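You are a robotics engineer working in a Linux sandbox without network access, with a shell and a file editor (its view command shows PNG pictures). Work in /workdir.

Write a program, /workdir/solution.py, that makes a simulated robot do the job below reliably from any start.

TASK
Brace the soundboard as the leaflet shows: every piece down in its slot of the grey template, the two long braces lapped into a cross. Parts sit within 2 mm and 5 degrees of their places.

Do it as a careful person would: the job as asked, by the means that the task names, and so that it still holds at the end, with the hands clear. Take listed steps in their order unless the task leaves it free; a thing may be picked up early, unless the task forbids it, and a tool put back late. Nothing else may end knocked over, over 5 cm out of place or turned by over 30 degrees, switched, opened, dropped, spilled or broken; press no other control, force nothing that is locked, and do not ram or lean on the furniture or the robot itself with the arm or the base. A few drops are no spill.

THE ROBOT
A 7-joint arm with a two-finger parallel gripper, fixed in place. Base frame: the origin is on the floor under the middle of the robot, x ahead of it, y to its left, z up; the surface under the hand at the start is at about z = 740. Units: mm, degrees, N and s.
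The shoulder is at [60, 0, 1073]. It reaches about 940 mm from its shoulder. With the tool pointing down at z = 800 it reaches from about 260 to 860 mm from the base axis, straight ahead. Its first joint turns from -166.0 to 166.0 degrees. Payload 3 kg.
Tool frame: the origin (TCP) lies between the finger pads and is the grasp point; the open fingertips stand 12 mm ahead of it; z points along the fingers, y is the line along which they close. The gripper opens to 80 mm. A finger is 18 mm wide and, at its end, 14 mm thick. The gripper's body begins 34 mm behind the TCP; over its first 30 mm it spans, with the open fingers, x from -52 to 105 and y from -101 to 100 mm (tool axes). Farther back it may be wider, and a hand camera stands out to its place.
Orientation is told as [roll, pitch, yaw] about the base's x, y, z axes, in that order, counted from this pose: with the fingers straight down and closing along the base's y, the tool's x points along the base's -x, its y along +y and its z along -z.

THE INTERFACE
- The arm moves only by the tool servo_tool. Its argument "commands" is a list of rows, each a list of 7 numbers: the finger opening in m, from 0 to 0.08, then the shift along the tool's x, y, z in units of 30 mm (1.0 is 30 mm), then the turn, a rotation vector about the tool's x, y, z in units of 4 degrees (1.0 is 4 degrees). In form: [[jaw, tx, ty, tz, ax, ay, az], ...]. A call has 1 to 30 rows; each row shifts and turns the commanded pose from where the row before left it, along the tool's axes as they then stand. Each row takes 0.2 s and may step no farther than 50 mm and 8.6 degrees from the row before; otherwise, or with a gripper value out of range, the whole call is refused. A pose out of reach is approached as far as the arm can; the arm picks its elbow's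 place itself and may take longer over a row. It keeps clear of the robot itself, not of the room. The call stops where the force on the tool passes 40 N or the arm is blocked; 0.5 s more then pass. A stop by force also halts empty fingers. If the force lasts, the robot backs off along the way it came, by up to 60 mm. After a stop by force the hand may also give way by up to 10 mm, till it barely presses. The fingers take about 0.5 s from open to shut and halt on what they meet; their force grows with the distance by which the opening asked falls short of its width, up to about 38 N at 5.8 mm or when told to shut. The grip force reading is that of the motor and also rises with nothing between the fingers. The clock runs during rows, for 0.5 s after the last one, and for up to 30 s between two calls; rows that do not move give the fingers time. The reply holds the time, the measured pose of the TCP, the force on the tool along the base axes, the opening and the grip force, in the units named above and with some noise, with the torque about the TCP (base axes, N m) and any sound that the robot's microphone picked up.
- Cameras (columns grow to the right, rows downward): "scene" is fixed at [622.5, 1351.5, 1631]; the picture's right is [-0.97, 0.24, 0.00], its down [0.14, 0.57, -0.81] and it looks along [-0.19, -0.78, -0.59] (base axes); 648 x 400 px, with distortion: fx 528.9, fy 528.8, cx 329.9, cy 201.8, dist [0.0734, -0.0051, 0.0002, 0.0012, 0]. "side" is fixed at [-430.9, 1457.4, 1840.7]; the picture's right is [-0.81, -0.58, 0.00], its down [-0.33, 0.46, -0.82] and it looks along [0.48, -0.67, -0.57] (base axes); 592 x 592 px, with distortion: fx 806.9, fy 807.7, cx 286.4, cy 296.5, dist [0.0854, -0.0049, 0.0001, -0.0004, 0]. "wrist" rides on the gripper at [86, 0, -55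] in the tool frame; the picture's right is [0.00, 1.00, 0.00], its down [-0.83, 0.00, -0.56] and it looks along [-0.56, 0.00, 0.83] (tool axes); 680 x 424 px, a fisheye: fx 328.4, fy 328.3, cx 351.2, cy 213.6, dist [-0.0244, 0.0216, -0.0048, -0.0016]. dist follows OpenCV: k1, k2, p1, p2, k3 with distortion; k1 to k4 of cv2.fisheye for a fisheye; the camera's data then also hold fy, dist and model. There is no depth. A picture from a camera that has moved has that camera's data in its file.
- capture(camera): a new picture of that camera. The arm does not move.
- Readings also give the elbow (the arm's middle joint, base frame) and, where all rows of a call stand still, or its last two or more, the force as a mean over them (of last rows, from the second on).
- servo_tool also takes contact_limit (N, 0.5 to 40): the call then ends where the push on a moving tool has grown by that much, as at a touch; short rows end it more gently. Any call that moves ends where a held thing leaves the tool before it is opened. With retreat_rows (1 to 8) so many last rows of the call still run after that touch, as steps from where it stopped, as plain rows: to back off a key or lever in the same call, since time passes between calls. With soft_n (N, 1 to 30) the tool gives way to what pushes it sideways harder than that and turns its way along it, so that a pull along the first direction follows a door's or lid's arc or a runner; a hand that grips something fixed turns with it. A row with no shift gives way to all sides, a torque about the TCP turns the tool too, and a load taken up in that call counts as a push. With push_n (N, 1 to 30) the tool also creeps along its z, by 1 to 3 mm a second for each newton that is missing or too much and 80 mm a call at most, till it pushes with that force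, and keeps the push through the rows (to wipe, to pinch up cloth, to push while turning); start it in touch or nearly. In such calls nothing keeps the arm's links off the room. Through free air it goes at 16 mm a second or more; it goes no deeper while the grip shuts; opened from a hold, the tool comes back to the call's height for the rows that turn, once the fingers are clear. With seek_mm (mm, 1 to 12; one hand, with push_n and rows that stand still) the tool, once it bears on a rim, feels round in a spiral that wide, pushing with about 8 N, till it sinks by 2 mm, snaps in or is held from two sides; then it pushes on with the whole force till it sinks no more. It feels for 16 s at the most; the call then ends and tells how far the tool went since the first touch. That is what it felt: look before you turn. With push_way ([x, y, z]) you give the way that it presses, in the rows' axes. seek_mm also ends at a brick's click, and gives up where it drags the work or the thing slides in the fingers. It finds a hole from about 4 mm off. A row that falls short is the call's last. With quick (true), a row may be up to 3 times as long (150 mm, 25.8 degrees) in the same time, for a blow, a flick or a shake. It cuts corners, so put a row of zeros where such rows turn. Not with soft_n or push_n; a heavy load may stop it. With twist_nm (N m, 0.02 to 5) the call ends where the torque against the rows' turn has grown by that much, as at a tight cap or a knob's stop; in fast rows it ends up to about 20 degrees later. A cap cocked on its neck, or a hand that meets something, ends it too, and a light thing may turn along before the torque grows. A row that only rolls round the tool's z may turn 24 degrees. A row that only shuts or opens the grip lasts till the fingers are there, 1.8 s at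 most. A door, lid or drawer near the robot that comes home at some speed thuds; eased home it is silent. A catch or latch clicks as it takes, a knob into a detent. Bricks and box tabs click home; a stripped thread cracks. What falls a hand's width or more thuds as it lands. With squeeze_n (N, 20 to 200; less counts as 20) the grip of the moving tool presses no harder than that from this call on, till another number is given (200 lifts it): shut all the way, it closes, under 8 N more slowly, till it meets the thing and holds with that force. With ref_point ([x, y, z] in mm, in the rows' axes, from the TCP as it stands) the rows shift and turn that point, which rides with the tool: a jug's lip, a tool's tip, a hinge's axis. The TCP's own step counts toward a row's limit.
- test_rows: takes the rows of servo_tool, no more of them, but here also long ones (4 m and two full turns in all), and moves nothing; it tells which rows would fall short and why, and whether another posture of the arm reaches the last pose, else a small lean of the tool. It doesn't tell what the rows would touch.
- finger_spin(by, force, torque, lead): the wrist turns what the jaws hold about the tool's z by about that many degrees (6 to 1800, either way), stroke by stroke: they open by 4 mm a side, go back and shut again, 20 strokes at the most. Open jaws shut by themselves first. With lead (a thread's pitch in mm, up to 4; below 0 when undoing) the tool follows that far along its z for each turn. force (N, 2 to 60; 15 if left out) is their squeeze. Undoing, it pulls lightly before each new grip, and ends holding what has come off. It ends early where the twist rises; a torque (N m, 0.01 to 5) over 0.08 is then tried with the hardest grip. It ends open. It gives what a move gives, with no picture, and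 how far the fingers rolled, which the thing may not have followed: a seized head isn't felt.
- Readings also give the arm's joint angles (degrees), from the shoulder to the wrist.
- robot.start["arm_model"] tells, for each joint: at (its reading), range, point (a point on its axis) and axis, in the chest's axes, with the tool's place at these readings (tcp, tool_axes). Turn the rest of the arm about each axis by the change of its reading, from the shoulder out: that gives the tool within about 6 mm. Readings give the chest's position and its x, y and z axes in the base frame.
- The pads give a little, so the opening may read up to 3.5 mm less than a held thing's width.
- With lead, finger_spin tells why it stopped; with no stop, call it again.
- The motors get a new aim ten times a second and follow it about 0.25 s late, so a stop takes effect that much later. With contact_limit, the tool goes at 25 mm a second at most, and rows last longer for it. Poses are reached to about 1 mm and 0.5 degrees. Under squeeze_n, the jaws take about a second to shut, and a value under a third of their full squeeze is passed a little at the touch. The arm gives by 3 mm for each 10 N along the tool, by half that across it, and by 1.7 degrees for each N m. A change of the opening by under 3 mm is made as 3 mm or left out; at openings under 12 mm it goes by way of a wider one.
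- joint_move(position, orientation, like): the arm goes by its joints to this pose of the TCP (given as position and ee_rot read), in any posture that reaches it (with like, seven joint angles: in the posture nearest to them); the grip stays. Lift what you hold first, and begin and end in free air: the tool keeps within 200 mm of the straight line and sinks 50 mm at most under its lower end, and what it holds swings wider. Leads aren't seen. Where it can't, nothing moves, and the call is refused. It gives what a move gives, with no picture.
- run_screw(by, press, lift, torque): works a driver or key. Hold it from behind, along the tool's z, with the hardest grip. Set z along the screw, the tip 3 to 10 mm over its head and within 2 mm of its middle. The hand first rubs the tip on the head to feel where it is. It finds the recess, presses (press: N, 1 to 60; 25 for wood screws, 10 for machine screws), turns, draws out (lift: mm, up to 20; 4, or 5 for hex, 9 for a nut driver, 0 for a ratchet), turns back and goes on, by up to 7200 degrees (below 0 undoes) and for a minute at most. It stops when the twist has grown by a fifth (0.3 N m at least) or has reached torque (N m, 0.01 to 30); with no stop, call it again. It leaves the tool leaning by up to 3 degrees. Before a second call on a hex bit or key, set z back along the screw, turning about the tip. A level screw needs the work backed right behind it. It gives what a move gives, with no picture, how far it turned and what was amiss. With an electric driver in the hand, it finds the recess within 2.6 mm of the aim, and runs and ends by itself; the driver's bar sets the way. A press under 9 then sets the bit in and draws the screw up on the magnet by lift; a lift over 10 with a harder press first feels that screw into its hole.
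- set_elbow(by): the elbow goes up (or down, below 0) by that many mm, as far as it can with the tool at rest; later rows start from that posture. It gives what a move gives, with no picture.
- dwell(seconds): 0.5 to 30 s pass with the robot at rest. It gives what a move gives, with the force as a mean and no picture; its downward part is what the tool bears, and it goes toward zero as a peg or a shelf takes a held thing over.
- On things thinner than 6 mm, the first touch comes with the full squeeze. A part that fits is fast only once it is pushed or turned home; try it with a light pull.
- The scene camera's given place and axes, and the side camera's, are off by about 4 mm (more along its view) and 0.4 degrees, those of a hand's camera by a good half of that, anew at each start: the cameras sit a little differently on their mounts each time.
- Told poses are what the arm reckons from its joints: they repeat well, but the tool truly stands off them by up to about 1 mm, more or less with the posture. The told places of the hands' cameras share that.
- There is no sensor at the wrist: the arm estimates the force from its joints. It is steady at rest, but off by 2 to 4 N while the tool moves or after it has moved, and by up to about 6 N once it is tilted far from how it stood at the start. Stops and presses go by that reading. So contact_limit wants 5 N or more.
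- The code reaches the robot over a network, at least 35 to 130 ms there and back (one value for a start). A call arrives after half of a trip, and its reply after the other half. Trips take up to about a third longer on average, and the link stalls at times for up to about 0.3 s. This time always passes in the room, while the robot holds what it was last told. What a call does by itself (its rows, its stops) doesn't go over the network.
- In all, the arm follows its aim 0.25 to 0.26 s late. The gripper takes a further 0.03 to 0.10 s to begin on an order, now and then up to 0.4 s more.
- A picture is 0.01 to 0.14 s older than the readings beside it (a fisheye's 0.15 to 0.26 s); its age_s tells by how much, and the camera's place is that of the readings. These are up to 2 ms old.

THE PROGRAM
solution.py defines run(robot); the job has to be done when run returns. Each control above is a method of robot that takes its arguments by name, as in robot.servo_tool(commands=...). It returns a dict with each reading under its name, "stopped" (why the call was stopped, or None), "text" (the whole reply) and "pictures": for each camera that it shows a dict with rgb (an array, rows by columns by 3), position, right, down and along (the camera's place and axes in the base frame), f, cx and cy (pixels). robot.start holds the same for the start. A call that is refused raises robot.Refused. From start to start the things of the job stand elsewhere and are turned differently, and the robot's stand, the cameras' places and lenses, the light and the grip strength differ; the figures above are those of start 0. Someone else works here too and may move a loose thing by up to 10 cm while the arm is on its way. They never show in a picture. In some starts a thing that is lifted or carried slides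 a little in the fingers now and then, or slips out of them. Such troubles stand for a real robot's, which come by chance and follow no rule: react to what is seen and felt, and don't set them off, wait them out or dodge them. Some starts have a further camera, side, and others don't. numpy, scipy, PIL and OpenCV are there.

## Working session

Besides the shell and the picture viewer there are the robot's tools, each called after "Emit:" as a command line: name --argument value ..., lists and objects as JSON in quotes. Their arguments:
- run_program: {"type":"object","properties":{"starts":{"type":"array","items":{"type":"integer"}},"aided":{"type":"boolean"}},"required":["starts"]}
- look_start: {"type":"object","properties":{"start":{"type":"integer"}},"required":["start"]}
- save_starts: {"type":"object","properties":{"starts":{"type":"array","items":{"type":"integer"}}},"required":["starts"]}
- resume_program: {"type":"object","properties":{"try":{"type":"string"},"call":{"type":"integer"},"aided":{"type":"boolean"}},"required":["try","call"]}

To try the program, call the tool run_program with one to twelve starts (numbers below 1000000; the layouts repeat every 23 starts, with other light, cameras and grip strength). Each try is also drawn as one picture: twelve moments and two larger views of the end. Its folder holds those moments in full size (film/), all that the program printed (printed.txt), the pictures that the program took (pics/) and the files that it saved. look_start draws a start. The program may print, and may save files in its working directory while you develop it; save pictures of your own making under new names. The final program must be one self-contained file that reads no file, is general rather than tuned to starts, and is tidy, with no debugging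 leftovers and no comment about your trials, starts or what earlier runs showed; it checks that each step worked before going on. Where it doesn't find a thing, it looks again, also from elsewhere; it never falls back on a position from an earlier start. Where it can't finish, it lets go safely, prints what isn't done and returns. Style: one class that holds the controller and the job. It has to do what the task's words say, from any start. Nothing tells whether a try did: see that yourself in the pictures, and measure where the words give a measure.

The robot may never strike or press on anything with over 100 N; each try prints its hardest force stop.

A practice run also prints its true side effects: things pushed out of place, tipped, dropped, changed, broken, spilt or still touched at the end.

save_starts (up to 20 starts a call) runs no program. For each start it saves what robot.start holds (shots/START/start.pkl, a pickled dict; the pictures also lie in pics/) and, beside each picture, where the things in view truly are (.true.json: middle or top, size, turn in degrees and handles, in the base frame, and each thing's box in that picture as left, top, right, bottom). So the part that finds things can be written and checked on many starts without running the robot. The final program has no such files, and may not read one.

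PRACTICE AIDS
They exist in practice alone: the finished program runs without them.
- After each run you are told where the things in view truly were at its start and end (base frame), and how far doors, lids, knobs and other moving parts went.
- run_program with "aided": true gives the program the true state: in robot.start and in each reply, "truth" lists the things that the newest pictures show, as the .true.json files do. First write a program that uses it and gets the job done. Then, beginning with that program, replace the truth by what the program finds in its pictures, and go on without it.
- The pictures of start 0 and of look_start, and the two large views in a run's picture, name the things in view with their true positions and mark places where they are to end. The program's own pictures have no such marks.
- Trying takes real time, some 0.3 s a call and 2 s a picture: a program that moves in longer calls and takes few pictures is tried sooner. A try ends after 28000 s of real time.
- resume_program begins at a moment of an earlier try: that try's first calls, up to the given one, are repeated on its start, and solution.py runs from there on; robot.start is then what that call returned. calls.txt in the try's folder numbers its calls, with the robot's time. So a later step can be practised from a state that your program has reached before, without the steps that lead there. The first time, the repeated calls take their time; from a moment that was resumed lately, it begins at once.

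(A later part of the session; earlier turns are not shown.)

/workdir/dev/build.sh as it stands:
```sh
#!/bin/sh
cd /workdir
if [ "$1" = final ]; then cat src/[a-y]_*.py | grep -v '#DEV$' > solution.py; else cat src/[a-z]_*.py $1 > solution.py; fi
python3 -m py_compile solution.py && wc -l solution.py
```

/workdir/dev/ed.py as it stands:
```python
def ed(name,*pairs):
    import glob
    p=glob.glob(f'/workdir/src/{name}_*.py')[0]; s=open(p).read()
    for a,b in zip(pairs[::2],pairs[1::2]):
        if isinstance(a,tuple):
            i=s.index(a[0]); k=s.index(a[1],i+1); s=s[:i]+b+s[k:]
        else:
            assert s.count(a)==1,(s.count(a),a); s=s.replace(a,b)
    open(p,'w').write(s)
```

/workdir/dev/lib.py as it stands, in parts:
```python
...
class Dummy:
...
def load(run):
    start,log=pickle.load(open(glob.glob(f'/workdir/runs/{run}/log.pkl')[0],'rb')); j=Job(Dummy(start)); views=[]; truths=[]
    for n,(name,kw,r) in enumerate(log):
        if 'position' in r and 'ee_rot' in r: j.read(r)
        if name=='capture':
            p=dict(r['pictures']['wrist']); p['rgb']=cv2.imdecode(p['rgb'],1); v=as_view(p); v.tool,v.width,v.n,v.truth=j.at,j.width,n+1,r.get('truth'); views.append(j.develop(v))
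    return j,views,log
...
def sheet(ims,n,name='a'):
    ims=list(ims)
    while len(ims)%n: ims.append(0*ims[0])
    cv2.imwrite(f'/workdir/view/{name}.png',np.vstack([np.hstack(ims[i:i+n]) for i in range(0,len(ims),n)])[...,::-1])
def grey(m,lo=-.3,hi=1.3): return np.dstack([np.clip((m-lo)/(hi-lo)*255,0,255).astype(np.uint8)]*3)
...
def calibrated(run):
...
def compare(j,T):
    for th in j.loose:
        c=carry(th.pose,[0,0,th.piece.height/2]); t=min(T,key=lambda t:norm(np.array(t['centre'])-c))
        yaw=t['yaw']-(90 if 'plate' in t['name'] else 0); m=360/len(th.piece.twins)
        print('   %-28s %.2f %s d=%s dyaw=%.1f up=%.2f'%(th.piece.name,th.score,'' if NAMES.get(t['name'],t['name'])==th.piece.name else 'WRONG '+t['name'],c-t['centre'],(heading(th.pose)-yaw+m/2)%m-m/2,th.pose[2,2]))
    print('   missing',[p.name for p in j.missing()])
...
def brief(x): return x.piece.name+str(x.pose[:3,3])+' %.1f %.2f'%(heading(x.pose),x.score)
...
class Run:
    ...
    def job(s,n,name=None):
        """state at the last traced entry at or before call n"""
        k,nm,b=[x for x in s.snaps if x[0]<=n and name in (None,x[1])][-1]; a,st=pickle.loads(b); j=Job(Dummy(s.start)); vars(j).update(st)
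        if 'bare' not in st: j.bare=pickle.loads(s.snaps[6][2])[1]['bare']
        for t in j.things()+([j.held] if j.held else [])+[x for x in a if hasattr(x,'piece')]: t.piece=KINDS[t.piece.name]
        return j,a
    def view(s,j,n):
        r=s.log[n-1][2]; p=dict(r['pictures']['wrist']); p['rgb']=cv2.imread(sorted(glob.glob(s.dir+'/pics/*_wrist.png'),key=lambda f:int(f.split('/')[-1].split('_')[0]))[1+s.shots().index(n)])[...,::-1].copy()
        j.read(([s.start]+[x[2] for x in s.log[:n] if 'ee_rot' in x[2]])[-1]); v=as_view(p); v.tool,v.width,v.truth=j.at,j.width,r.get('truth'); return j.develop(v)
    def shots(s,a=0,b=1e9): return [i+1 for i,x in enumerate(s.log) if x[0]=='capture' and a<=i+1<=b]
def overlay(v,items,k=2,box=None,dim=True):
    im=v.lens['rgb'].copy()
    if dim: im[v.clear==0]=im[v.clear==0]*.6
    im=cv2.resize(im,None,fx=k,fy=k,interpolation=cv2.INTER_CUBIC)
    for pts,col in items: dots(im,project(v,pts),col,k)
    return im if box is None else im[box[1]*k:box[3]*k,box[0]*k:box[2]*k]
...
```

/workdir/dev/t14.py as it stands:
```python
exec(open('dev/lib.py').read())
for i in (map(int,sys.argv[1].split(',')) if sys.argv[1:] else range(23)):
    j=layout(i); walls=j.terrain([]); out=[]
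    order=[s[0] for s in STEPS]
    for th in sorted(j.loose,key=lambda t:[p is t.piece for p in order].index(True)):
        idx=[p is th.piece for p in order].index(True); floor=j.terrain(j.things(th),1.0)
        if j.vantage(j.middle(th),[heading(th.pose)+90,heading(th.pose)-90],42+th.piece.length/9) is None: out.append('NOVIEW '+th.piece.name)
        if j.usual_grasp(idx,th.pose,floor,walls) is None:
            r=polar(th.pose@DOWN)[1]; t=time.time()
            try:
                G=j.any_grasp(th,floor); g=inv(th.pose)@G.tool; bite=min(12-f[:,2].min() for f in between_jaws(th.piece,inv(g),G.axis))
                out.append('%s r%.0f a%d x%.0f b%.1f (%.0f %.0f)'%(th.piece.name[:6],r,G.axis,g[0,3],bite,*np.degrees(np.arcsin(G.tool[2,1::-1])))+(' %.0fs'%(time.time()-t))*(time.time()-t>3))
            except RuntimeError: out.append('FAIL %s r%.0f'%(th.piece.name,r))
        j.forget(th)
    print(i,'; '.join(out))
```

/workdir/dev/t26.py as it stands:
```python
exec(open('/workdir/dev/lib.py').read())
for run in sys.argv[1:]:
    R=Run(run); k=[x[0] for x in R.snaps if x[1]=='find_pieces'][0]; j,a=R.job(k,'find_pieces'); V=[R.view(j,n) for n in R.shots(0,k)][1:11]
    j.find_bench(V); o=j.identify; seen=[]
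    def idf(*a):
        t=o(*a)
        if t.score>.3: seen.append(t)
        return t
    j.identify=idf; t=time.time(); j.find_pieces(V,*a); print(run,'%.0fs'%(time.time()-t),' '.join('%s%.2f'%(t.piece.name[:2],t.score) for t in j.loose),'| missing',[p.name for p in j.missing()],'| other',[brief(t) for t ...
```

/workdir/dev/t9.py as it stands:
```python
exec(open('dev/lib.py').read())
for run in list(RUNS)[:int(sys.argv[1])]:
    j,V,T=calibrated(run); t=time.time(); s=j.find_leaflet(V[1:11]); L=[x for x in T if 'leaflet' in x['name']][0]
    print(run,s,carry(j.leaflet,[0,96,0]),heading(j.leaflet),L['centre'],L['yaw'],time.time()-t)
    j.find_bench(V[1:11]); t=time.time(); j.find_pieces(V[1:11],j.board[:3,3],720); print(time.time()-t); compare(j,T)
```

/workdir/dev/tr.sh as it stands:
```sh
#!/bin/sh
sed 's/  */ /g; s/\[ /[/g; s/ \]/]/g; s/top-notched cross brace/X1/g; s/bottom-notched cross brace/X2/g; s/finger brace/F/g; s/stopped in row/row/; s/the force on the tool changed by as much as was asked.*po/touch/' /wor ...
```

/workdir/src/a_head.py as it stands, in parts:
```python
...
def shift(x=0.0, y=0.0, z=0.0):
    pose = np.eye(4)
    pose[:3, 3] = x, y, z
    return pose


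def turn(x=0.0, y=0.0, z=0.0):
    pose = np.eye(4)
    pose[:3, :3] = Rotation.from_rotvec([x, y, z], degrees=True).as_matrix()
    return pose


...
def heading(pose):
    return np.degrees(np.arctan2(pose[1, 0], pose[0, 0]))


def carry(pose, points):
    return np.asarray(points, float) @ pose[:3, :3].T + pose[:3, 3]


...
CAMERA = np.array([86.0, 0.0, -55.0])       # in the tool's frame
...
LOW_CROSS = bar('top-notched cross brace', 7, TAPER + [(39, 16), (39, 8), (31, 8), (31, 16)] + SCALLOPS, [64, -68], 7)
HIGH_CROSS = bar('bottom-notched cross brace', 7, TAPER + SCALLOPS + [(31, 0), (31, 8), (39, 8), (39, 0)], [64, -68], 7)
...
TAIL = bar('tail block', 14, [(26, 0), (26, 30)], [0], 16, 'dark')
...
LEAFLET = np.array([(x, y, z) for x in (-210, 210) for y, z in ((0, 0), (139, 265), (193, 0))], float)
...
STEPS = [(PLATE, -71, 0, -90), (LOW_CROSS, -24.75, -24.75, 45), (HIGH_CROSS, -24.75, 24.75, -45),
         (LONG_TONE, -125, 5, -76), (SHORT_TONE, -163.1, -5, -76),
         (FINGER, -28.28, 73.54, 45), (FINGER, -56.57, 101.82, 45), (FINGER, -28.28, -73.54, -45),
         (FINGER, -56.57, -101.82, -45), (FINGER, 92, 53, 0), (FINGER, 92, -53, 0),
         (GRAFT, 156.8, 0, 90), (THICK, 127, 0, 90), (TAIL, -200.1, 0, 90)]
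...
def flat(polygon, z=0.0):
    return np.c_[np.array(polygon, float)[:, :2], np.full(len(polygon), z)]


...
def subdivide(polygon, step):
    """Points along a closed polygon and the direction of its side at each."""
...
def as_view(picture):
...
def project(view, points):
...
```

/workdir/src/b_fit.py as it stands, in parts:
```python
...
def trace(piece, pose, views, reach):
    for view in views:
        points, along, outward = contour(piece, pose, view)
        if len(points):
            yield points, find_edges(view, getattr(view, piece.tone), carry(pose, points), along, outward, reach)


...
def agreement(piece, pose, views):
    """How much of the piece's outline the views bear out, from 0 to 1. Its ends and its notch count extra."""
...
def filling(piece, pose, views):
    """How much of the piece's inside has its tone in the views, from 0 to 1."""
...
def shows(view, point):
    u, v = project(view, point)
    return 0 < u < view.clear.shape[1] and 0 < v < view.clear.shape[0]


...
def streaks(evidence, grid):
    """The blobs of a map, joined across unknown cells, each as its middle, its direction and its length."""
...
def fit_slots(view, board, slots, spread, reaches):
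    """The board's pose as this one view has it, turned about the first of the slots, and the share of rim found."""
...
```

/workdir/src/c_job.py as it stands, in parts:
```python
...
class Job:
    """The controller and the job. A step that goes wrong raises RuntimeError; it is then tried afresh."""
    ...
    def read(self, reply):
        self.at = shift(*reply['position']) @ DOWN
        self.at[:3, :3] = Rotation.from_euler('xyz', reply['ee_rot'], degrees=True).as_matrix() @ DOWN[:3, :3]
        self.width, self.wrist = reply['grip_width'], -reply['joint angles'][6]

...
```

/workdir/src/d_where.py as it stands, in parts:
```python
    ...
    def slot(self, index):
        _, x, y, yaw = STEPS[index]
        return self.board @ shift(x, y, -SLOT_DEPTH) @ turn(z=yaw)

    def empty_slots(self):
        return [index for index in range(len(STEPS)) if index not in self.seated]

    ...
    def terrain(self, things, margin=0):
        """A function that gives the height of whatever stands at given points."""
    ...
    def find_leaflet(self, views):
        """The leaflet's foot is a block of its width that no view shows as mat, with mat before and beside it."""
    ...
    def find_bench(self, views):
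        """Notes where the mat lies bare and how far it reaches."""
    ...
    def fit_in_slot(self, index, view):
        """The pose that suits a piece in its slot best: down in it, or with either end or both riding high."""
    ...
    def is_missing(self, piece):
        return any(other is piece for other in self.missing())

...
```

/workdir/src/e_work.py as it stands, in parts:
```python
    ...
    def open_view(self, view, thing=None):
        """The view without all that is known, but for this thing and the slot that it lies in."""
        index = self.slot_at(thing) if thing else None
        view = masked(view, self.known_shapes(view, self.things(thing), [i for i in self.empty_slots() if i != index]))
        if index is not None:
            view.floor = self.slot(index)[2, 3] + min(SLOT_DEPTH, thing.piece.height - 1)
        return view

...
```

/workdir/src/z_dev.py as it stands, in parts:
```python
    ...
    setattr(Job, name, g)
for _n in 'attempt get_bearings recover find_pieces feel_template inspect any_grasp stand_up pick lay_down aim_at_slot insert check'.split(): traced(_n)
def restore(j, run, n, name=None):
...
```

View /workdir/view/a.png

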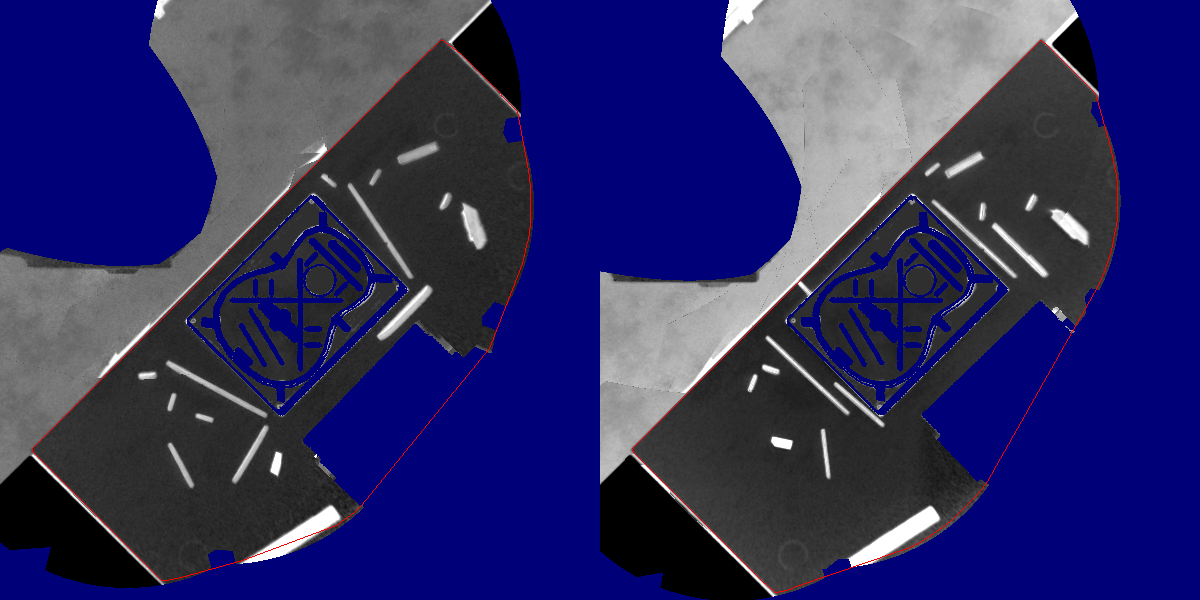

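```bash
cd /workdir/dev; python3 - <<'E'
from ed import ed
ed('b',("def streaks(","def fit_slots("),'''def streaks(evidence, grid):
    """The blobs of a map, alone and joined across unknown cells, each as its middle, its direction and its length."""
    solid = (evidence > 0.55).astype(np.uint8)
    solid = cv2.morphologyEx(solid, cv2.MORPH_OPEN, np.ones((2, 2), np.uint8), anchor=(0, 0)) & solid
    bridges = cv2.dilate(solid, np.ones((13, 13), np.uint8)) & np.isnan(evidence)
    blobs = {}
    for cells in (solid, solid | bridges):
        _, labels, boxes, _ = cv2.connectedComponentsWithStats(cells)
        for label, (x, y, width, height, _) in list(enumerate(boxes))[1:]:
            box = np.s_[y:y + height, x:x + width]
            points = grid[box][(labels[box] == label) & (solid[box] > 0), :2]
            if 20 < len(points) < 4000:
                blobs[points.tobytes()] = points
    for points in blobs.values():
        middle = points.mean(0)
        way = np.linalg.svd(points - middle, full_matrices=False)[2][0]
        along = (points - middle) @ way
        yield middle + way * (along.max() + along.min()) / 2, way, np.ptp(along) + 2


''')
ed('d',"np.where(on_mat, carved, np.nan)","np.where(on_mat, carved, 0)",
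"thing.score > 0.53 and self.is_missing(thing.piece):","thing.score > 0.53 and self.is_missing(thing.piece) and not self.overlaps(thing):",
"    def find_pieces(",'''    def overlaps(self, thing):
        """Whether most of a piece would lie where one that is known already does."""
        spine = carry(thing.pose, np.outer(np.linspace(-0.5, 0.5, 15) * thing.piece.length, [1, 0, 0]))
        return (self.terrain(self.loose, 3)(spine) > self.terrain([], 3)(spine)).mean() > 0.4

    def find_pieces(''')
E
cd ..; dev/build.sh; python3 dev/t26.py 023_start14 023_start0 021_start8 | cut -c1-420; python3 dev/t9.py 6| grep -E "missing|WRONG"; sed -i 's/j.things(th),1.0/j.things(th),2.4/' dev/t14.py; python3 dev/t14.py
```

```text
1526 solution.py
023_start14 5s ta0.86 br0.68 fi0.93 th0.92 sh0.92 fi0.92 fi0.92 lo0.92 ne0.91 fi0.89 fi0.88 bo0.87 to0.87 fi0.86 | missing [] | other ['short tone bar[874.75 308.39 830.81] 137.3 0.30', 'bottom-notched cross brace[491.78 865.05 739.63] -36.7 0.53']
023_start0 9s ta0.81 br0.71 lo0.93 sh0.93 to0.91 fi0.91 fi0.88 fi0.85 th0.85 fi0.84 ne0.84 fi0.83 bo0.82 fi0.79 | missing [] | other ['bridge plate[ 786.92 -276.54  750.82] -104.4 0.42', 'long tone bar[ 831.61   29.8  1008.59] 88.1 0.33', 'long tone bar[ 831.65   28.93 1008.47] 90.7 0.34', 'finger brace[511.41 101.01 751.97] 92.9 0.54', 'thick cross bar[821.92 610.81 740.14] 102.0 0.61', 'long tone bar[569.98  82.98 
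021_start8 6s ta0.89 br0.69 lo0.95 th0.92 fi0.92 fi0.92 sh0.89 fi0.88 bo0.88 fi0.88 fi0.87 ne0.86 to0.85 fi0.83 | missing [] | other ['bottom-notched cross brace[911.52 465.12 740.17] -81.9 0.47']
   missing []
   missing []
   missing []
   missing []
   missing []
   missing ['bottom-notched cross brace']
0 
1 finger r800 a1 x0 b9.6 (-3 0); finger r794 a1 x10 b10.8 (0 0)
2 bottom r711 a1 x125 b7.9 (0 0); finger r345 a0 x0 b5.8 (0 0)
3 short  r801 a1 x15 b12.8 (0 0); finger r355 a1 x-2 b2.9 (15 -10)
4 thick  r687 a1 x86 b7.4 (0 -10); tail b r726 a1 x20 b11.2 (0 0)
5 bridge r861 a1 x43 b3.9 (-3 -20); long t r724 a1 x-25 b12.8 (0 0); short  r815 a1 x-6 b12.7 (0 15); neck g r854 a1 x-43 b5.1 (3 35)
6 bridge r833 a1 x29 b6.4 (0 -20); thick  r871 a1 x-75 b11.0 (0 -10)
7 finger r332 a1 x-6 b3.0 (18 5); finger r688 a0 x-0 b4.9 (0 -5); finger r755 a1 x-5 b10.8 (0 0)
8 short  r857 a1 x0 b4.4 (21 0)
9 finger r553 a1 x-13 b9.5 (-3 20); tail b r713 a0 x0 b28.8 (0 0)
10 bottom r587 a1 x0 b13.5 (0 0)
11 
12 long t r802 a1 x-20 b12.6 (0 -5); neck g r825 a1 x-36 b6.6 (0 -5)
13 short  r838 a1 x20 b6.8 (15 0); finger r806 a1 x-1 b10.8 (0 -10); finger r814 a1 x1 b10.8 (0 -10)
14 bridge r881 a1 x41 b4.0 (0 -30); long t r633 a1 x-70 b7.9 (0 0)
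15 bridge r857 a1 x38 b3.6 (12 20); top-no r464 a1 x10 b3.7 (-3 0); finger r379 a1 x-5 b10.8 (0 0); FAIL finger brace r719; neck g r804 a1 x-0 b5.0 (3 0)
16 finger r805 a1 x5 b10.3 (0 5); finger r793 a1 x0 b9.6 (-3 0); neck g r804 a1 x10 b5.0 (-3 0)
17 
18 bottom r553 a1 x10 b3.7 (3 0); finger r575 a0 x0 b5.8 (0 0)
19 bridge r861 a1 x37 b3.7 (-12 -15); thick  r760 a1 x80 b12.4 (0 0); tail b r792 a0 x0 b28.8 (0 0)
20 long t r672 a1 x30 b12.8 (0 0); short  r833 a1 x-6 b9.0 (-9 -10); finger r797 a1 x0 b9.6 (-3 0)
21 finger r769 a1 x-10 b10.8 (0 0)
22 finger r334 a1 x-15 b10.8 (0 0); finger r347 a1 x0 b10.8 (0 0); thick  r800 a1 x-40 b15.8 (0 0)
```

```bash
cd /workdir; cat > dev/t27.py <<'E'
exec(open('/workdir/dev/lib.py').read())
j,V,T=calibrated('009_start19'); V=V[1:11]; j.find_leaflet(V); j.find_bench(V); o=j.identify
def idf(*a):
    t=o(*a)
    if norm(a[0][0]-(687,124))<100 or t.score and 'cross' in t.piece.name: print(a[0][0],round(a[0][2]),t.score and brief(t))
    return t
j.identify=idf; j.find_pieces(V,j.board[:3,3],720); compare(j,[t for t in T])
E
python3 dev/t27.py | cut -c1-100
```

```text
   leaflet 0.46 [642.65 506.89] -46.0
[686.19 122.2 ] 279 top-notched cross brace[686.88 123.29 741.09] 56.3 0.83
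[747.98 328.21] 182 thick cross bar[746.45 326.91 740.45] 134.5 0.90
[277.13 518.01] 281 top-notched cross brace[277.64 518.48 739.75] -151.7 0.86
[469.52 884.64] 252 bottom-notched cross brace[457.69 899.68 739.93] -37.0 0.49
[1005.82 -185.36] 25 bottom-notched cross brace[1110.34  -76.36  739.71] 49.8 0.04
[690.08 130.93] 227 bottom-notched cross brace[681.15 114.85 740.69] 56.4 0.53
[451.13 885.22] 282 bottom-notched cross brace[457.59 899.28 739.97] 150.7 0.47
[447.22 877.52] 277 bottom-notched cross brace[455.46 895.96 740.05] 148.5 0.39
   tail block                   0.82  d=[ 0.43  0.12 -0.47] dyaw=-1.0 up=1.00
   bridge plate                 0.65  d=[-0.9  -1.93 -0.  ] dyaw=-2.5 up=1.00
   finger brace                 0.92  d=[ 0.46 -0.19 -0.11] dyaw=0.1 up=1.00
   short tone bar               0.91  d=[0.92 0.93 0.02] dyaw=0.2 up=1.00
   long tone bar                0.91  d=[-0.14  0.53 -0.28] dyaw=-0.2 up=1.00
   finger brace                 0.91  d=[-0.19  0.92  0.11] dyaw=-1.2 up=1.00
   thick cross bar              0.90  d=[ 0.45 -1.09  0.95] dyaw=-0.5 up=1.00
   finger brace                 0.89  d=[-0.49  0.82  0.01] dyaw=0.5 up=1.00
   finger brace                 0.87  d=[ 0.27 -1.16  0.04] dyaw=0.2 up=1.00
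   top-notched cross brace      0.86  d=[-0.36  0.48 -0.25] dyaw=-0.7 up=1.00
   finger brace                 0.86  d=[ 0.59 -1.62 -0.15] dyaw=-0.1 up=1.00
   finger brace                 0.83  d=[0.25 0.12 0.07] dyaw=0.8 up=1.00
   neck graft                   0.78  d=[-0.26 -0.85 -0.71] dyaw=0.1 up=1.00
   missing ['bottom-notched cross brace']
```

```bash
cd /workdir/dev; python3 - <<'E'
from ed import ed
ed('d',"""                if thing.score > 0.53 and self.is_missing""","""                if thing.score > 0.53 and not self.is_missing(thing.piece):
                    thing.piece = self.look_alikes(thing.piece)[-1]
                if thing.score > 0.53 and self.is_missing""",
"    def is_missing(",'''    def look_alikes(self, piece):
        """The piece and, if it is one of two loose cross braces, the other: only a close look tells those apart."""
        waiting = [STEPS[index][0] for index in self.empty_slots()]
        return [piece] + [other for other in waiting if other is not piece and other.length == piece.length]

    def is_missing(''')
ed('e',"""            kinds = [LOW_CROSS, HIGH_CROSS] if piece.length == LOW_CROSS.length else [piece]
""","","""(middle[:2], way, piece.length), kinds, [view] + thing.views, self.terrain(self.seated.values()))""",
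"""(middle[:2], way, piece.length), self.look_alikes(piece), [view] + thing.views,
                                  self.terrain(self.seated.values()))""")
E
cd ..; dev/build.sh; python3 dev/t27.py | tail -1; cat > dev/sum.py <<'E'
"""short account of runs: true end errors against the program's own slots, and troubles"""
exec(open('/workdir/dev/lib.py').read())
import re
for d in sorted(glob.glob('/workdir/runs/'+sys.argv[1]+'*')):
    T=open(d+'/trace.txt').read().replace('top-notched cross brace','X1').replace('bottom-notched cross brace','X2').replace('finger brace','F').split('\n'); out=[]
    for l in T:
        n=l.split(' ')[0]
        if 'TROUBLE' in l: out.append(n+'!'+l.split('TROUBLE ')[1].replace('the ','').replace(' out of fingers','')[:34])
        elif ' lay_down' in l: out.append(n+' park')
        elif ' stand_up' in l: out.append(n+' standup'+l[-5:].strip()[0])
        elif ' any_grasp' in l: out.append(n+' any')
        elif 'aim_at_slot' in l and l.endswith('None'): out.append(n+' slid')
        elif ' inspect' in l and l.endswith('None'): out.append(n+' gone:'+l.split()[2][:5])
        elif ' insert' in l and l.endswith('False'): out.append(n+' NOT IN')
        elif ' check' in l and l.endswith('False'): out.append(n+' CHECK'+l.split()[2])
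        elif ' missing [\'' in l: out.append(n+' miss'+l.split('missing')[1][:22])
        elif ' short [' in l: out.append(n+' short')
        elif ' rubbed' in l: out.append(n+' rub'+l.split()[2])
        elif 'passed its limit' in l: out.append(n+' FORCE')
    print(d.split('/')[-1],'taps',sum(' tap ' in l for l in T),'picks',sum(' pick ' in l for l in T),':','; '.join(out))
E
python3 dev/sum.py 023_start0
```

```text
1533 solution.py
   missing []
023_start0 taps 14 picks 17 : 44!bridge plate slipped; 66 slid; 72 park; 263 short; 266 short; 270 short; 276 short; 292 short; 295 short; 299 short; 306 short; 308!F slipped; 327 standupT; 339 standupT
```

Emit:
run_program --starts '[61,51,65,49,53]' --aided true

```text
start 61: the program ran to its end; ended at 564 s after 283 calls; force stops 1, the hardest at 40 N; side effects: none; picture: runs/024_start61/film.png
truly, at the start (base frame, mm): top-notched cross brace middle [336.0, 373.0, 748.0], turned 45.0 degrees; bottom-notched cross brace middle [704.0, 22.0, 748.0], turned 41.0 degrees; thick cross bar middle [734.0, -29.0, 748.0], turned 56.0 degrees; long tone bar middle [378.0, 482.0, 747.0], turned 48.0 degrees; short tone bar middle [258.0, 509.0, 747.0], turned 110.0 degrees; finger brace middle [187.0, 446.0, 746.0], turned 33.0 degrees; finger brace middle [552.0, 523.0, 746.0], turned 76.0 degrees; finger brace middle [402.0, 554.0, 746.0], turned 56.0 degrees; finger brace middle [439.0, 7.0, 746.0], turned -3.0 degrees; finger brace middle [676.0, -164.0, 746.0], turned -7.0 degrees; finger brace middle [734.0, -206.0, 746.0], turned 126.0 degrees; flat neck graft middle [843.0, -179.0, 744.0], turned -104.0 degrees; tail block middle [183.0, 374.0, 755.0], turned -177.0 degrees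; dark bridge plate middle [917.0, -18.0, 753.0], turned -20.0 degrees; bracing leaflet middle [781.0, 397.0, 873.0], turned -41.0 degrees
truly, at the end (base frame, mm): top-notched cross brace middle [488.0, 191.0, 763.0], turned 0.0 degrees; bottom-notched cross brace middle [523.0, 225.0, 763.0], turned -90.0 degrees; thick cross bar middle [734.0, -29.0, 748.0], turned 56.0 degrees; long tone bar middle [438.0, 283.0, 762.0], turned 59.0 degrees; short tone bar middle [404.0, 302.0, 762.0], turned 59.0 degrees; finger brace middle [187.0, 446.0, 746.0], turned 33.0 degrees; finger brace middle [552.0, 523.0, 746.0], turned 76.0 degrees; finger brace middle [402.0, 554.0, 746.0], turned 56.0 degrees; finger brace middle [439.0, 7.0, 746.0], turned -3.0 degrees; finger brace middle [676.0, -164.0, 746.0], turned -7.0 degrees; finger brace middle [734.0, -206.0, 746.0], turned 126.0 degrees; flat neck graft middle [843.0, -179.0, 744.0], turned -104.0 degrees; tail block middle [183.0, 374.0, 755.0], turned -177.0 degrees; dark bridge plate middle [474.0, 241.0, 757.0], turned -45.0 degrees; bracing leaflet middle [781.0, 397.0, 873.0], turned -41.0 degrees
Not finished: the finger brace lies where the hand cannot take it. Not in their slots: finger brace, finger brace, finger brace, finger brace, finger brace, finger brace, neck graft, thick cross bar, tail block
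calls 283 cpu 40 seated 5

start 51: the program ran to its end; ended at 912 s after 431 calls; force stops 0; side effects: none; picture: runs/024_start51/film.png
truly, at the start (base frame, mm): top-notched cross brace middle [416.0, 491.0, 748.0], turned 42.0 degrees; bottom-notched cross brace middle [782.0, 105.0, 748.0], turned 47.0 degrees; thick cross bar middle [852.0, 122.0, 748.0], turned 49.0 degrees; long tone bar middle [530.0, 551.0, 747.0], turned -140.0 degrees; short tone bar middle [524.0, 670.0, 747.0], turned -1.0 degrees; finger brace middle [372.0, 528.0, 746.0], turned -9.0 degrees; finger brace middle [215.0, 480.0, 746.0], turned -7.0 degrees; finger brace middle [296.0, 459.0, 746.0], turned 42.0 degrees; finger brace middle [814.0, -117.0, 746.0], turned 119.0 degrees; finger brace middle [760.0, -105.0, 746.0], turned -45.0 degrees; finger brace middle [749.0, -28.0, 746.0], turned 114.0 degrees; flat neck graft middle [911.0, 67.0, 744.0], turned 65.0 degrees; tail block middle [407.0, 580.0, 755.0], turned 11.0 degrees; dark bridge plate middle [919.0, -54.0, 753.0], turned -43.0 degrees
truly, at the end (base frame, mm): top-notched cross brace middle [559.0, 261.0, 763.0], turned 0.0 degrees; bottom-notched cross brace middle [594.0, 296.0, 763.0], turned -90.0 degrees; thick cross bar middle [683.0, 172.0, 763.0], turned 45.0 degrees; long tone bar middle [509.0, 354.0, 762.0], turned -121.0 degrees; short tone bar middle [475.0, 373.0, 762.0], turned 59.0 degrees; finger brace middle [626.0, 333.0, 761.0], turned 0.0 degrees; finger brace middle [482.0, 230.0, 761.0], turned -90.0 degrees; finger brace middle [626.0, 373.0, 761.0], turned 1.0 degrees; finger brace middle [622.0, 159.0, 761.0], turned 135.0 degrees; finger brace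 middle [697.0, 234.0, 761.0], turned -45.0 degrees; finger brace middle [522.0, 229.0, 761.0], turned 90.0 degrees; flat neck graft middle [705.0, 150.0, 759.0], turned 45.0 degrees; tail block middle [453.0, 404.0, 770.0], turned 45.0 degrees; dark bridge plate middle [544.0, 312.0, 757.0], turned -45.0 degrees
calls 431 cpu 29 seated 14

start 65: the program ran to its end; ended at 877 s after 415 calls; force stops 0; side effects: none; picture: runs/024_start65/film.png
truly, at the start (base frame, mm): top-notched cross brace middle [278.0, 518.0, 748.0], turned -151.0 degrees; bottom-notched cross brace middle [687.0, 124.0, 748.0], turned 56.0 degrees; thick cross bar middle [746.0, 328.0, 748.0], turned -45.0 degrees; long tone bar middle [362.0, 680.0, 747.0], turned 121.0 degrees; short tone bar middle [188.0, 708.0, 747.0], turned 62.0 degrees; finger brace middle [247.0, 590.0, 746.0], turned -163.0 degrees; finger brace middle [105.0, 482.0, 746.0], turned 177.0 degrees; finger brace middle [166.0, 550.0, 746.0], turned -73.0 degrees; finger brace middle [848.0, 50.0, 746.0], turned -66.0 degrees; finger brace middle [558.0, -2.0, 746.0], turned 38.0 degrees; finger brace middle [674.0, -10.0, 746.0], turned 120.0 degrees; flat neck graft middle [781.0, -70.0, 744.0], turned -21.0 degrees; tail block middle [426.0, 702.0, 755.0], turned 107.0 degrees; dark bridge plate middle [914.0, 109.0, 753.0], turned -17.0 degrees
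truly, at the end (base frame, mm): top-notched cross brace middle [453.0, 297.0, 763.0], turned 0.0 degrees; bottom-notched cross brace middle [488.0, 332.0, 763.0], turned -90.0 degrees; thick cross bar middle [577.0, 207.0, 763.0], turned -135.0 degrees; long tone bar middle [403.0, 389.0, 762.0], turned 59.0 degrees; short tone bar middle [369.0, 408.0, 762.0], turned 59.0 degrees; finger brace middle [520.0, 369.0, 761.0], turned -180.0 degrees; finger brace middle [376.0, 264.0, 761.0], turned 90.0 degrees; finger brace middle [519.0, 409.0, 761.0], turned 180.0 degrees; finger brace middle [516.0, 194.0, 761.0], turned -45.0 degrees; finger brace middle [416.0, 264.0, 761.0], turned 90.0 degrees; finger brace middle [591.0, 269.0, 761.0], turned 135.0 degrees; flat neck graft middle [598.0, 186.0, 759.0], turned -135.0 degrees; tail block middle [346.0, 438.0, 770.0], turned 45.0 degrees; dark bridge plate middle [438.0, 347.0, 757.0], turned -45.0 degrees; wooden rest middle [914.0, 109.0, 745.0], turned 72.0 degrees
calls 415 cpu 31 seated 14

start 49: the program ran to its end; ended at 897 s after 425 calls; force stops 0; side effects: none; picture: runs/024_start49/film.png
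truly, at the start (base frame, mm): top-notched cross brace middle [264.0, 610.0, 748.0], turned 49.0 degrees; bottom-notched cross brace middle [612.0, 155.0, 748.0], turned 46.0 degrees; thick cross bar middle [728.0, 213.0, 748.0], turned -126.0 degrees; long tone bar middle [297.0, 690.0, 747.0], turned 44.0 degrees; short tone bar middle [102.0, 800.0, 747.0], turned -85.0 degrees; finger brace middle [234.0, 671.0, 746.0], turned -121.0 degrees; finger brace middle [176.0, 675.0, 746.0], turned 94.0 degrees; finger brace middle [205.0, 324.0, 746.0], turned -21.0 degrees; finger brace middle [689.0, -5.0, 746.0], turned -135.0 degrees; finger brace middle [746.0, 323.0, 746.0], turned 59.0 degrees; finger brace middle [573.0, 47.0, 746.0], turned 27.0 degrees; flat neck graft middle [638.0, -42.0, 744.0], turned -61.0 degrees; tail block middle [272.0, 761.0, 755.0], turned 162.0 degrees; dark bridge plate middle [728.0, 116.0, 753.0], turned -40.0 degrees; bracing leaflet middle [646.0, 623.0, 873.0], turned -45.0 degrees
truly, at the end (base frame, mm): top-notched cross brace middle [382.0, 368.0, 763.0], turned 0.0 degrees; bottom-notched cross brace middle [417.0, 403.0, 763.0], turned -90.0 degrees; thick cross bar middle [507.0, 278.0, 763.0], turned -135.0 degrees; long tone bar middle [332.0, 459.0, 762.0], turned 59.0 degrees; short tone bar middle [298.0, 479.0, 762.0], turned -121.0 degrees; finger brace middle [449.0, 440.0, 761.0], turned -180.0 degrees; finger brace middle [449.0, 480.0, 761.0], turned 0.0 degrees; finger brace middle [345.0, 335.0, 761.0], turned -90.0 degrees; finger brace middle [445.0, 265.0, 761.0], turned -45.0 degrees; finger brace middle [305.0, 335.0, 761.0], turned 90.0 degrees; finger brace middle [520.0, 340.0, 761.0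], turned 135.0 degrees; flat neck graft middle [528.0, 257.0, 759.0], turned 45.0 degrees; tail block middle [276.0, 509.0, 770.0], turned -135.0 degrees; dark bridge plate middle [367.0, 418.0, 757.0], turned -45.0 degrees; wooden rest middle [727.0, 117.0, 745.0], turned 48.0 degrees; bracing leaflet middle [646.0, 623.0, 873.0], turned -45.0 degrees
calls 425 cpu 45 seated 14

start 53: the program ran to its end; ended at 999 s after 467 calls; force stops 1, the hardest at 54 N; side effects: none; picture: runs/024_start53/film.png
truly, at the start (base frame, mm): top-notched cross brace middle [123.0, 659.0, 748.0], turned -151.0 degrees; bottom-notched cross brace middle [883.0, -6.0, 748.0], turned -153.0 degrees; thick cross bar middle [678.0, 84.0, 748.0], turned 56.0 degrees; long tone bar middle [281.0, 570.0, 747.0], turned 45.0 degrees; short tone bar middle [243.0, 493.0, 747.0], turned 45.0 degrees; finger brace middle [81.0, 458.0, 746.0], turned 87.0 degrees; finger brace middle [370.0, 682.0, 746.0], turned -15.0 degrees; finger brace middle [301.0, 727.0, 746.0], turned -17.0 degrees; finger brace middle [383.0, 76.0, 746.0], turned 119.0 degrees; finger brace middle [656.0, 343.0, 746.0], turned 150.0 degrees; finger brace middle [787.0, 202.0, 746.0], turned 76.0 degrees; flat neck graft middle [669.0, -54.0, 744.0], turned 71.0 degrees; tail block middle [133.0, 509.0, 755.0], turned 2.0 degrees; dark bridge plate middle [852.0, 90.0, 753.0], turned -45.0 degrees
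truly, at the end (base frame, mm): top-notched cross brace middle [418.0, 262.0, 763.0], turned 0.0 degrees; bottom-notched cross brace middle [453.0, 297.0, 763.0], turned -90.0 degrees; thick cross bar middle [542.0, 172.0, 763.0], turned 45.0 degrees; long tone bar middle [367.0, 353.0, 762.0], turned 59.0 degrees; short tone bar middle [333.0, 373.0, 762.0], turned 59.0 degrees; finger brace middle [341.0, 229.0, 761.0], turned 90.0 degrees; finger brace middle [485.0, 374.0, 761.0], turned 0.0 degrees; finger brace middle [480.0, 159.0, 761.0], turned -45.0 degrees; finger brace middle [380.0, 229.0, 761.0], turned 90.0 degrees; finger brace middle [555.0, 234.0, 761.0], turned 135.0 degrees; finger brace middle [485.0, 334.0, 761.0], turned 180.0 degrees; flat neck graft middle [563.0, 151.0, 759.0], turned 45.0 degrees; tail block middle [311.0, 404.0, 770.0], turned 45.0 degrees; dark bridge plate middle [402.0, 312.0, 757.0], turned -45.0 degrees; wooden rest middle [852.0, 90.0, 745.0], turned 45.0 degrees; bracing leaflet middle [757.0, 467.0, 873.0], turned -49.0 degrees
calls 467 cpu 29 seated 14
```

```bash
cd /workdir; python3 dev/sum.py 024 | sed -E 's/([0-9]+!F lies where hand cannot take it(; )?){2,}/F-CANNOT.. /'; for r in 61 53; do dev/tr.sh 024_start$r | grep -B3 -A2 "passed its limit"; done; for r in 61 51 65 49 53; do dev/tr.sh 024_start$r | grep -E "pressed|probe" | tr '\n' ' '; done
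```

```text
024_start49 taps 14 picks 16 : 34 miss ['bridge plate']; 53 miss ['bridge plate']; 167 any; 179 park; 205 any; 217 park; 284 gone:F(573
024_start51 taps 14 picks 19 : 37 any; 51 park; 118 any; 130 park; 155 any; 167 park; 202!F slipped; 345 any; 359 park
024_start53 taps 14 picks 18 : 49 slid; 54 park; 117!X2 slipped; 201 any; 214 park; 216 any; 222 FORCE; 222!fingers did not close on F; 226 standupF; 226 any; 238 park; 294 standupT
024_start61 taps 5 picks 7 : 36 any; 50 park; 88 FORCE; 88 rub0.1; 91 any; 104 park; F-CANNOT.. 
024_start65 taps 14 picks 17 : 36!bridge plate lies where hand canno; 40 any; 54 park; 329 any; 342 park; 363 any; 377 park; 396 gone:tail; 396 CHECK13; 404 miss ['tail block']
84 inspect bridge plate(472.6 241.3 756.5 -135.2)0.65 -> .
84 ends [1.25 2.39] [0.26 -0.45]
86 pressed 3.1 [-6.0, 0.2, 11.2]
88 stop: row 13: the force on the tool passed its limit at 40 N (the readings are from a z=771.8 w=80.0 [0.2, 0.9, 1.0]
88 rubbed 0.1 [0.2, 0.9, 1.0]
89 check 0 -> True
218 along [-0.13 -0.09 0.04] 0.03 0.8 dz -0.19
220 trim 0 [-0.09 0.05 0.24] [0.03 -0.05 0.04]
221 trim 0 [0.23 0.23 -0.45] [0.03 -0.05 0.04]
222 stop: row 1: the force on the tool passed its limit at 54 N (the readings are from af z=762.8 w=0.0 [-0.3, -1.1, 2.1]
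222 width 0.0 7.0 axis 1 [12.7 328.75 762.8 105.82 -18.02 -9.97]
222 attempt TROUBLE the fingers did not close on the F
33 probe 759.7 [-1.9, 1.4, 4.2] 86 pressed 3.1 [-6.0, 0.2, 11.2] 34 probe 760.2 [-0.3, 1.0, 3.2] 72 pressed -0.2 [0.3, -0.6, 3.4] 33 probe 760.4 [-1.4, -0.7, 3.3] 85 pressed -0.1 [2.1, 0.2, 2.8] 33 probe 759.4 [0.0, -0.2, 5.1] 99 pressed 0.3 [2.6, 1.3, 5.6] 33 probe 760.4 [-0.8, -1.8, 7.2] 86 pressed 0.1 [-1.7, -1.9, 4.1] 
```

View /workdir/runs/024_start51/film.png

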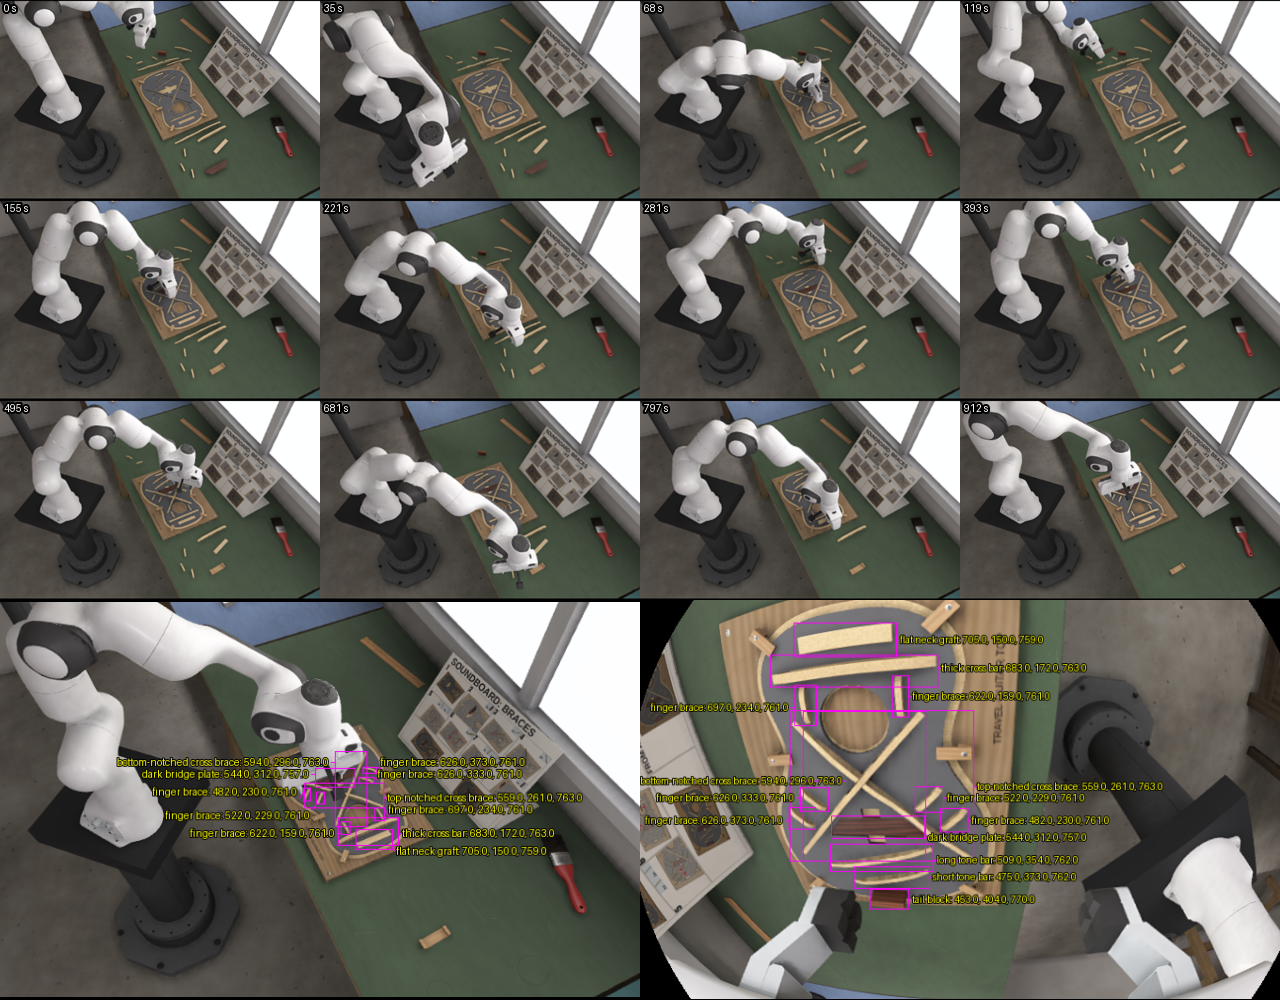

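```bash
cd /workdir; python3 dev/t26.py 024_start49 | cut -c1-400; cat > dev/t27.py <<'E'
exec(open('/workdir/dev/lib.py').read())
R=Run('024_start49'); k=[x[0] for x in R.snaps if x[1]=='find_pieces'][0]; j,a=R.job(k,'find_pieces'); V=[R.view(j,n) for n in R.shots(0,k)][1:11]
ims=[]; xy=np.array((728,116)); pose=shift(*xy,751)@turn(z=50)
for v in sorted((v for v in V if shows(v,pose[:3,3])),key=lambda v:norm(v.pose[:2,3]-xy))[:2]:
    v=j.open_view(v); u,w=project(v,pose[:3,3]).astype(int); u=np.clip(u,75,600); w=np.clip(w,60,360); box=(u-75,w-60,u+75,w+60)
    ims+=[overlay(v,[],2,box),cv2.resize(grey(v.dark)[box[1]:box[3],box[0]:box[2]],None,fx=2,fy=2)]
R=Run('024_start65'); j,a=R.job(395,'check')
for n in R.shots(394,396)+R.shots(405,409)[:1]:
    v=R.view(j,n); th=SimpleNamespace(piece=TAIL,pose=j.slot(13)); v=j.open_view(v,th); f=j.fit_in_slot(13,v); print(n,f.score,agreement(TAIL,f.pose,[v]),filling(TAIL,f.pose,[v]))
    u,w=project(v,th.pose[:3,3]).astype(int); box=(u-75,w-60,u+75,w+60)
    ims+=[overlay(v,[(carry(f.pose,TAIL.points),(0,255,0))],2,box),cv2.resize(grey(v.dark)[box[1]:box[3],box[0]:box[2]],None,fx=2,fy=2)]
R=Run('024_start53'); j,a=R.job(217,'pick'); v=R.view(j,216); ims+=[overlay(v,[],1,(200,60,500,300))]; print((inv(j.board)@a[0].pose)[:2,3],heading(inv(j.board)@a[0].pose))
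R=Run('024_start61'); j,a=R.job(210,'any_grasp'); n=R.shots(205,230)[0]; v=R.view(j,n); ims+=[cv2.resize(overlay(v,[(carry(j.leaflet,subdivide(LEAFLET[f],3)[0]),(255,0,0)) for f in ([0,1,4,3],[0,1,2],[3,4,5])],1,(100,0,630,424)),(300,240))]; print(brief(a[0]),(inv(j.leaflet)@a[0].pose)[:2,3],heading(inv(j.leaflet)@a[0].pose))
sheet(ims,4)
E
python3 dev/t27.py
```

```text
024_start49 6s ta0.87 fi0.90 th0.90 fi0.89 fi0.88 fi0.87 lo0.87 sh0.87 bo0.83 fi0.82 fi0.82 to0.82 ne0.80 | missing ['bridge plate'] | other ['bridge plate[1032.3   291.25  750.39] -59.1 0.42', 'bridge plate[1029.9   291.15  750.48] 111.2 0.42', 'finger brace[1009.61  331.41  739.5 ] 133.4 0.39', 'finger brace[968.59 401.79 739.42] 113.4 0.45', 'thick cross bar[425.8  939.98 739.33] 147.1 0.64']
396 0.5470792910870691 0.5470792910870691 0.9857142857142858
406 0.7086702593669794 0.7086702593669794 0.9852941176470589
[  82.27 -180.51] 163.48569829241515
finger brace[551.75 523.23 739.56] 75.9 0.92 [-259.54   31.76] 117.8745904686646
```

View /workdir/view/a.png

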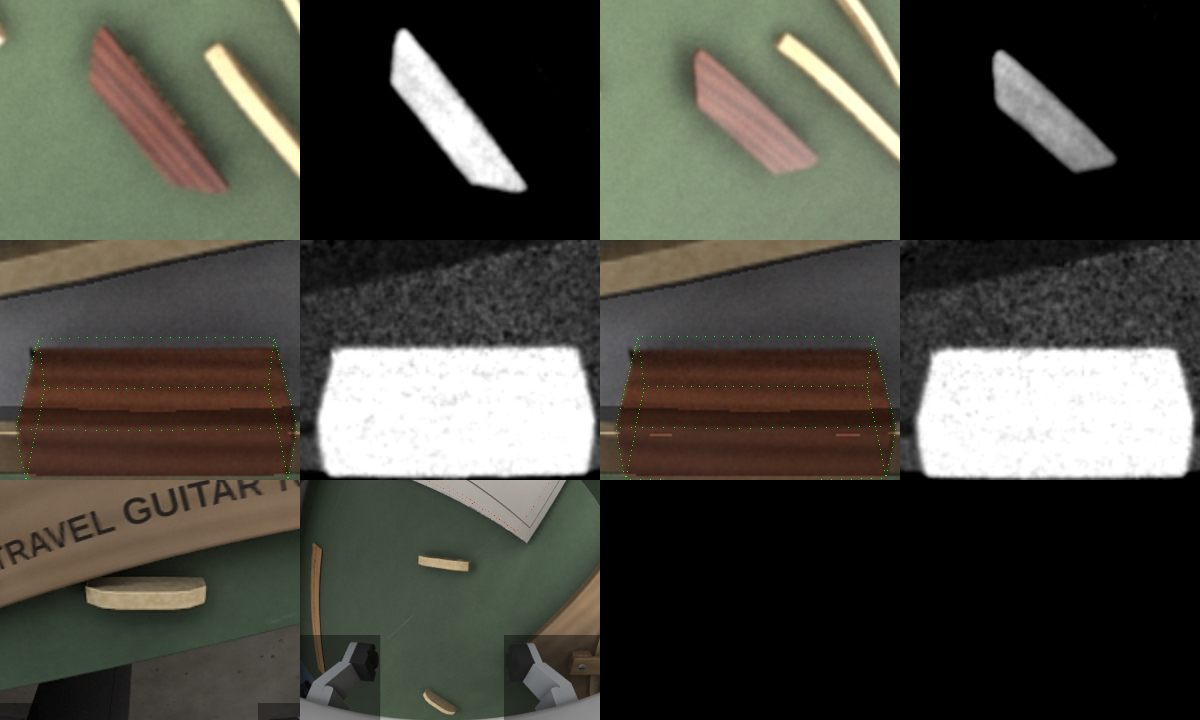

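```bash
cd /workdir; ls runs/024_start51/film | head -20; cat > dev/t30.py <<'E'
exec(open('/workdir/dev/lib.py').read())
ims=[]
for s,cam in [(0,'scene'),(0,'side'),(3,'scene'),(5,'side'),(7,'scene'),(8,'side'),(11,'scene'),(14,'side'),(15,'side'),(2,'side'),(4,'side'),(9,'side')]:
    st=pickle.load(open(f'/workdir/shots/{s}/start.pkl','rb'))
    if cam not in st['pictures'] or len(ims)==6: continue
    j=Job(Dummy(st)); v=as_view(st['pictures'][cam]); box=subdivide(flat([(-52,-101),(105,-101),(105,101),(-52,101)],-34),3)[0]
    u,w=project(v,carry(j.at,(10,0,-70))).astype(int)
    if min(u,w)<50: continue
    ims.append(overlay(v,[(carry(j.at,box),(255,0,0)),(carry(j.at,[CAMERA,(0,0,0)]),(0,0,255))],4,(u-50,w-50,u+50,w+50)))
sheet([i for i in ims if i.shape[:2]==(400,400)],3)
E
python3 dev/t30.py
```

```text
00_0s.png
01_35s.png
02_68s.png
03_119s.png
04_155s.png
05_221s.png
06_281s.png
07_393s.png
08_495s.png
09_681s.png
10_797s.png
11_912s.png
```

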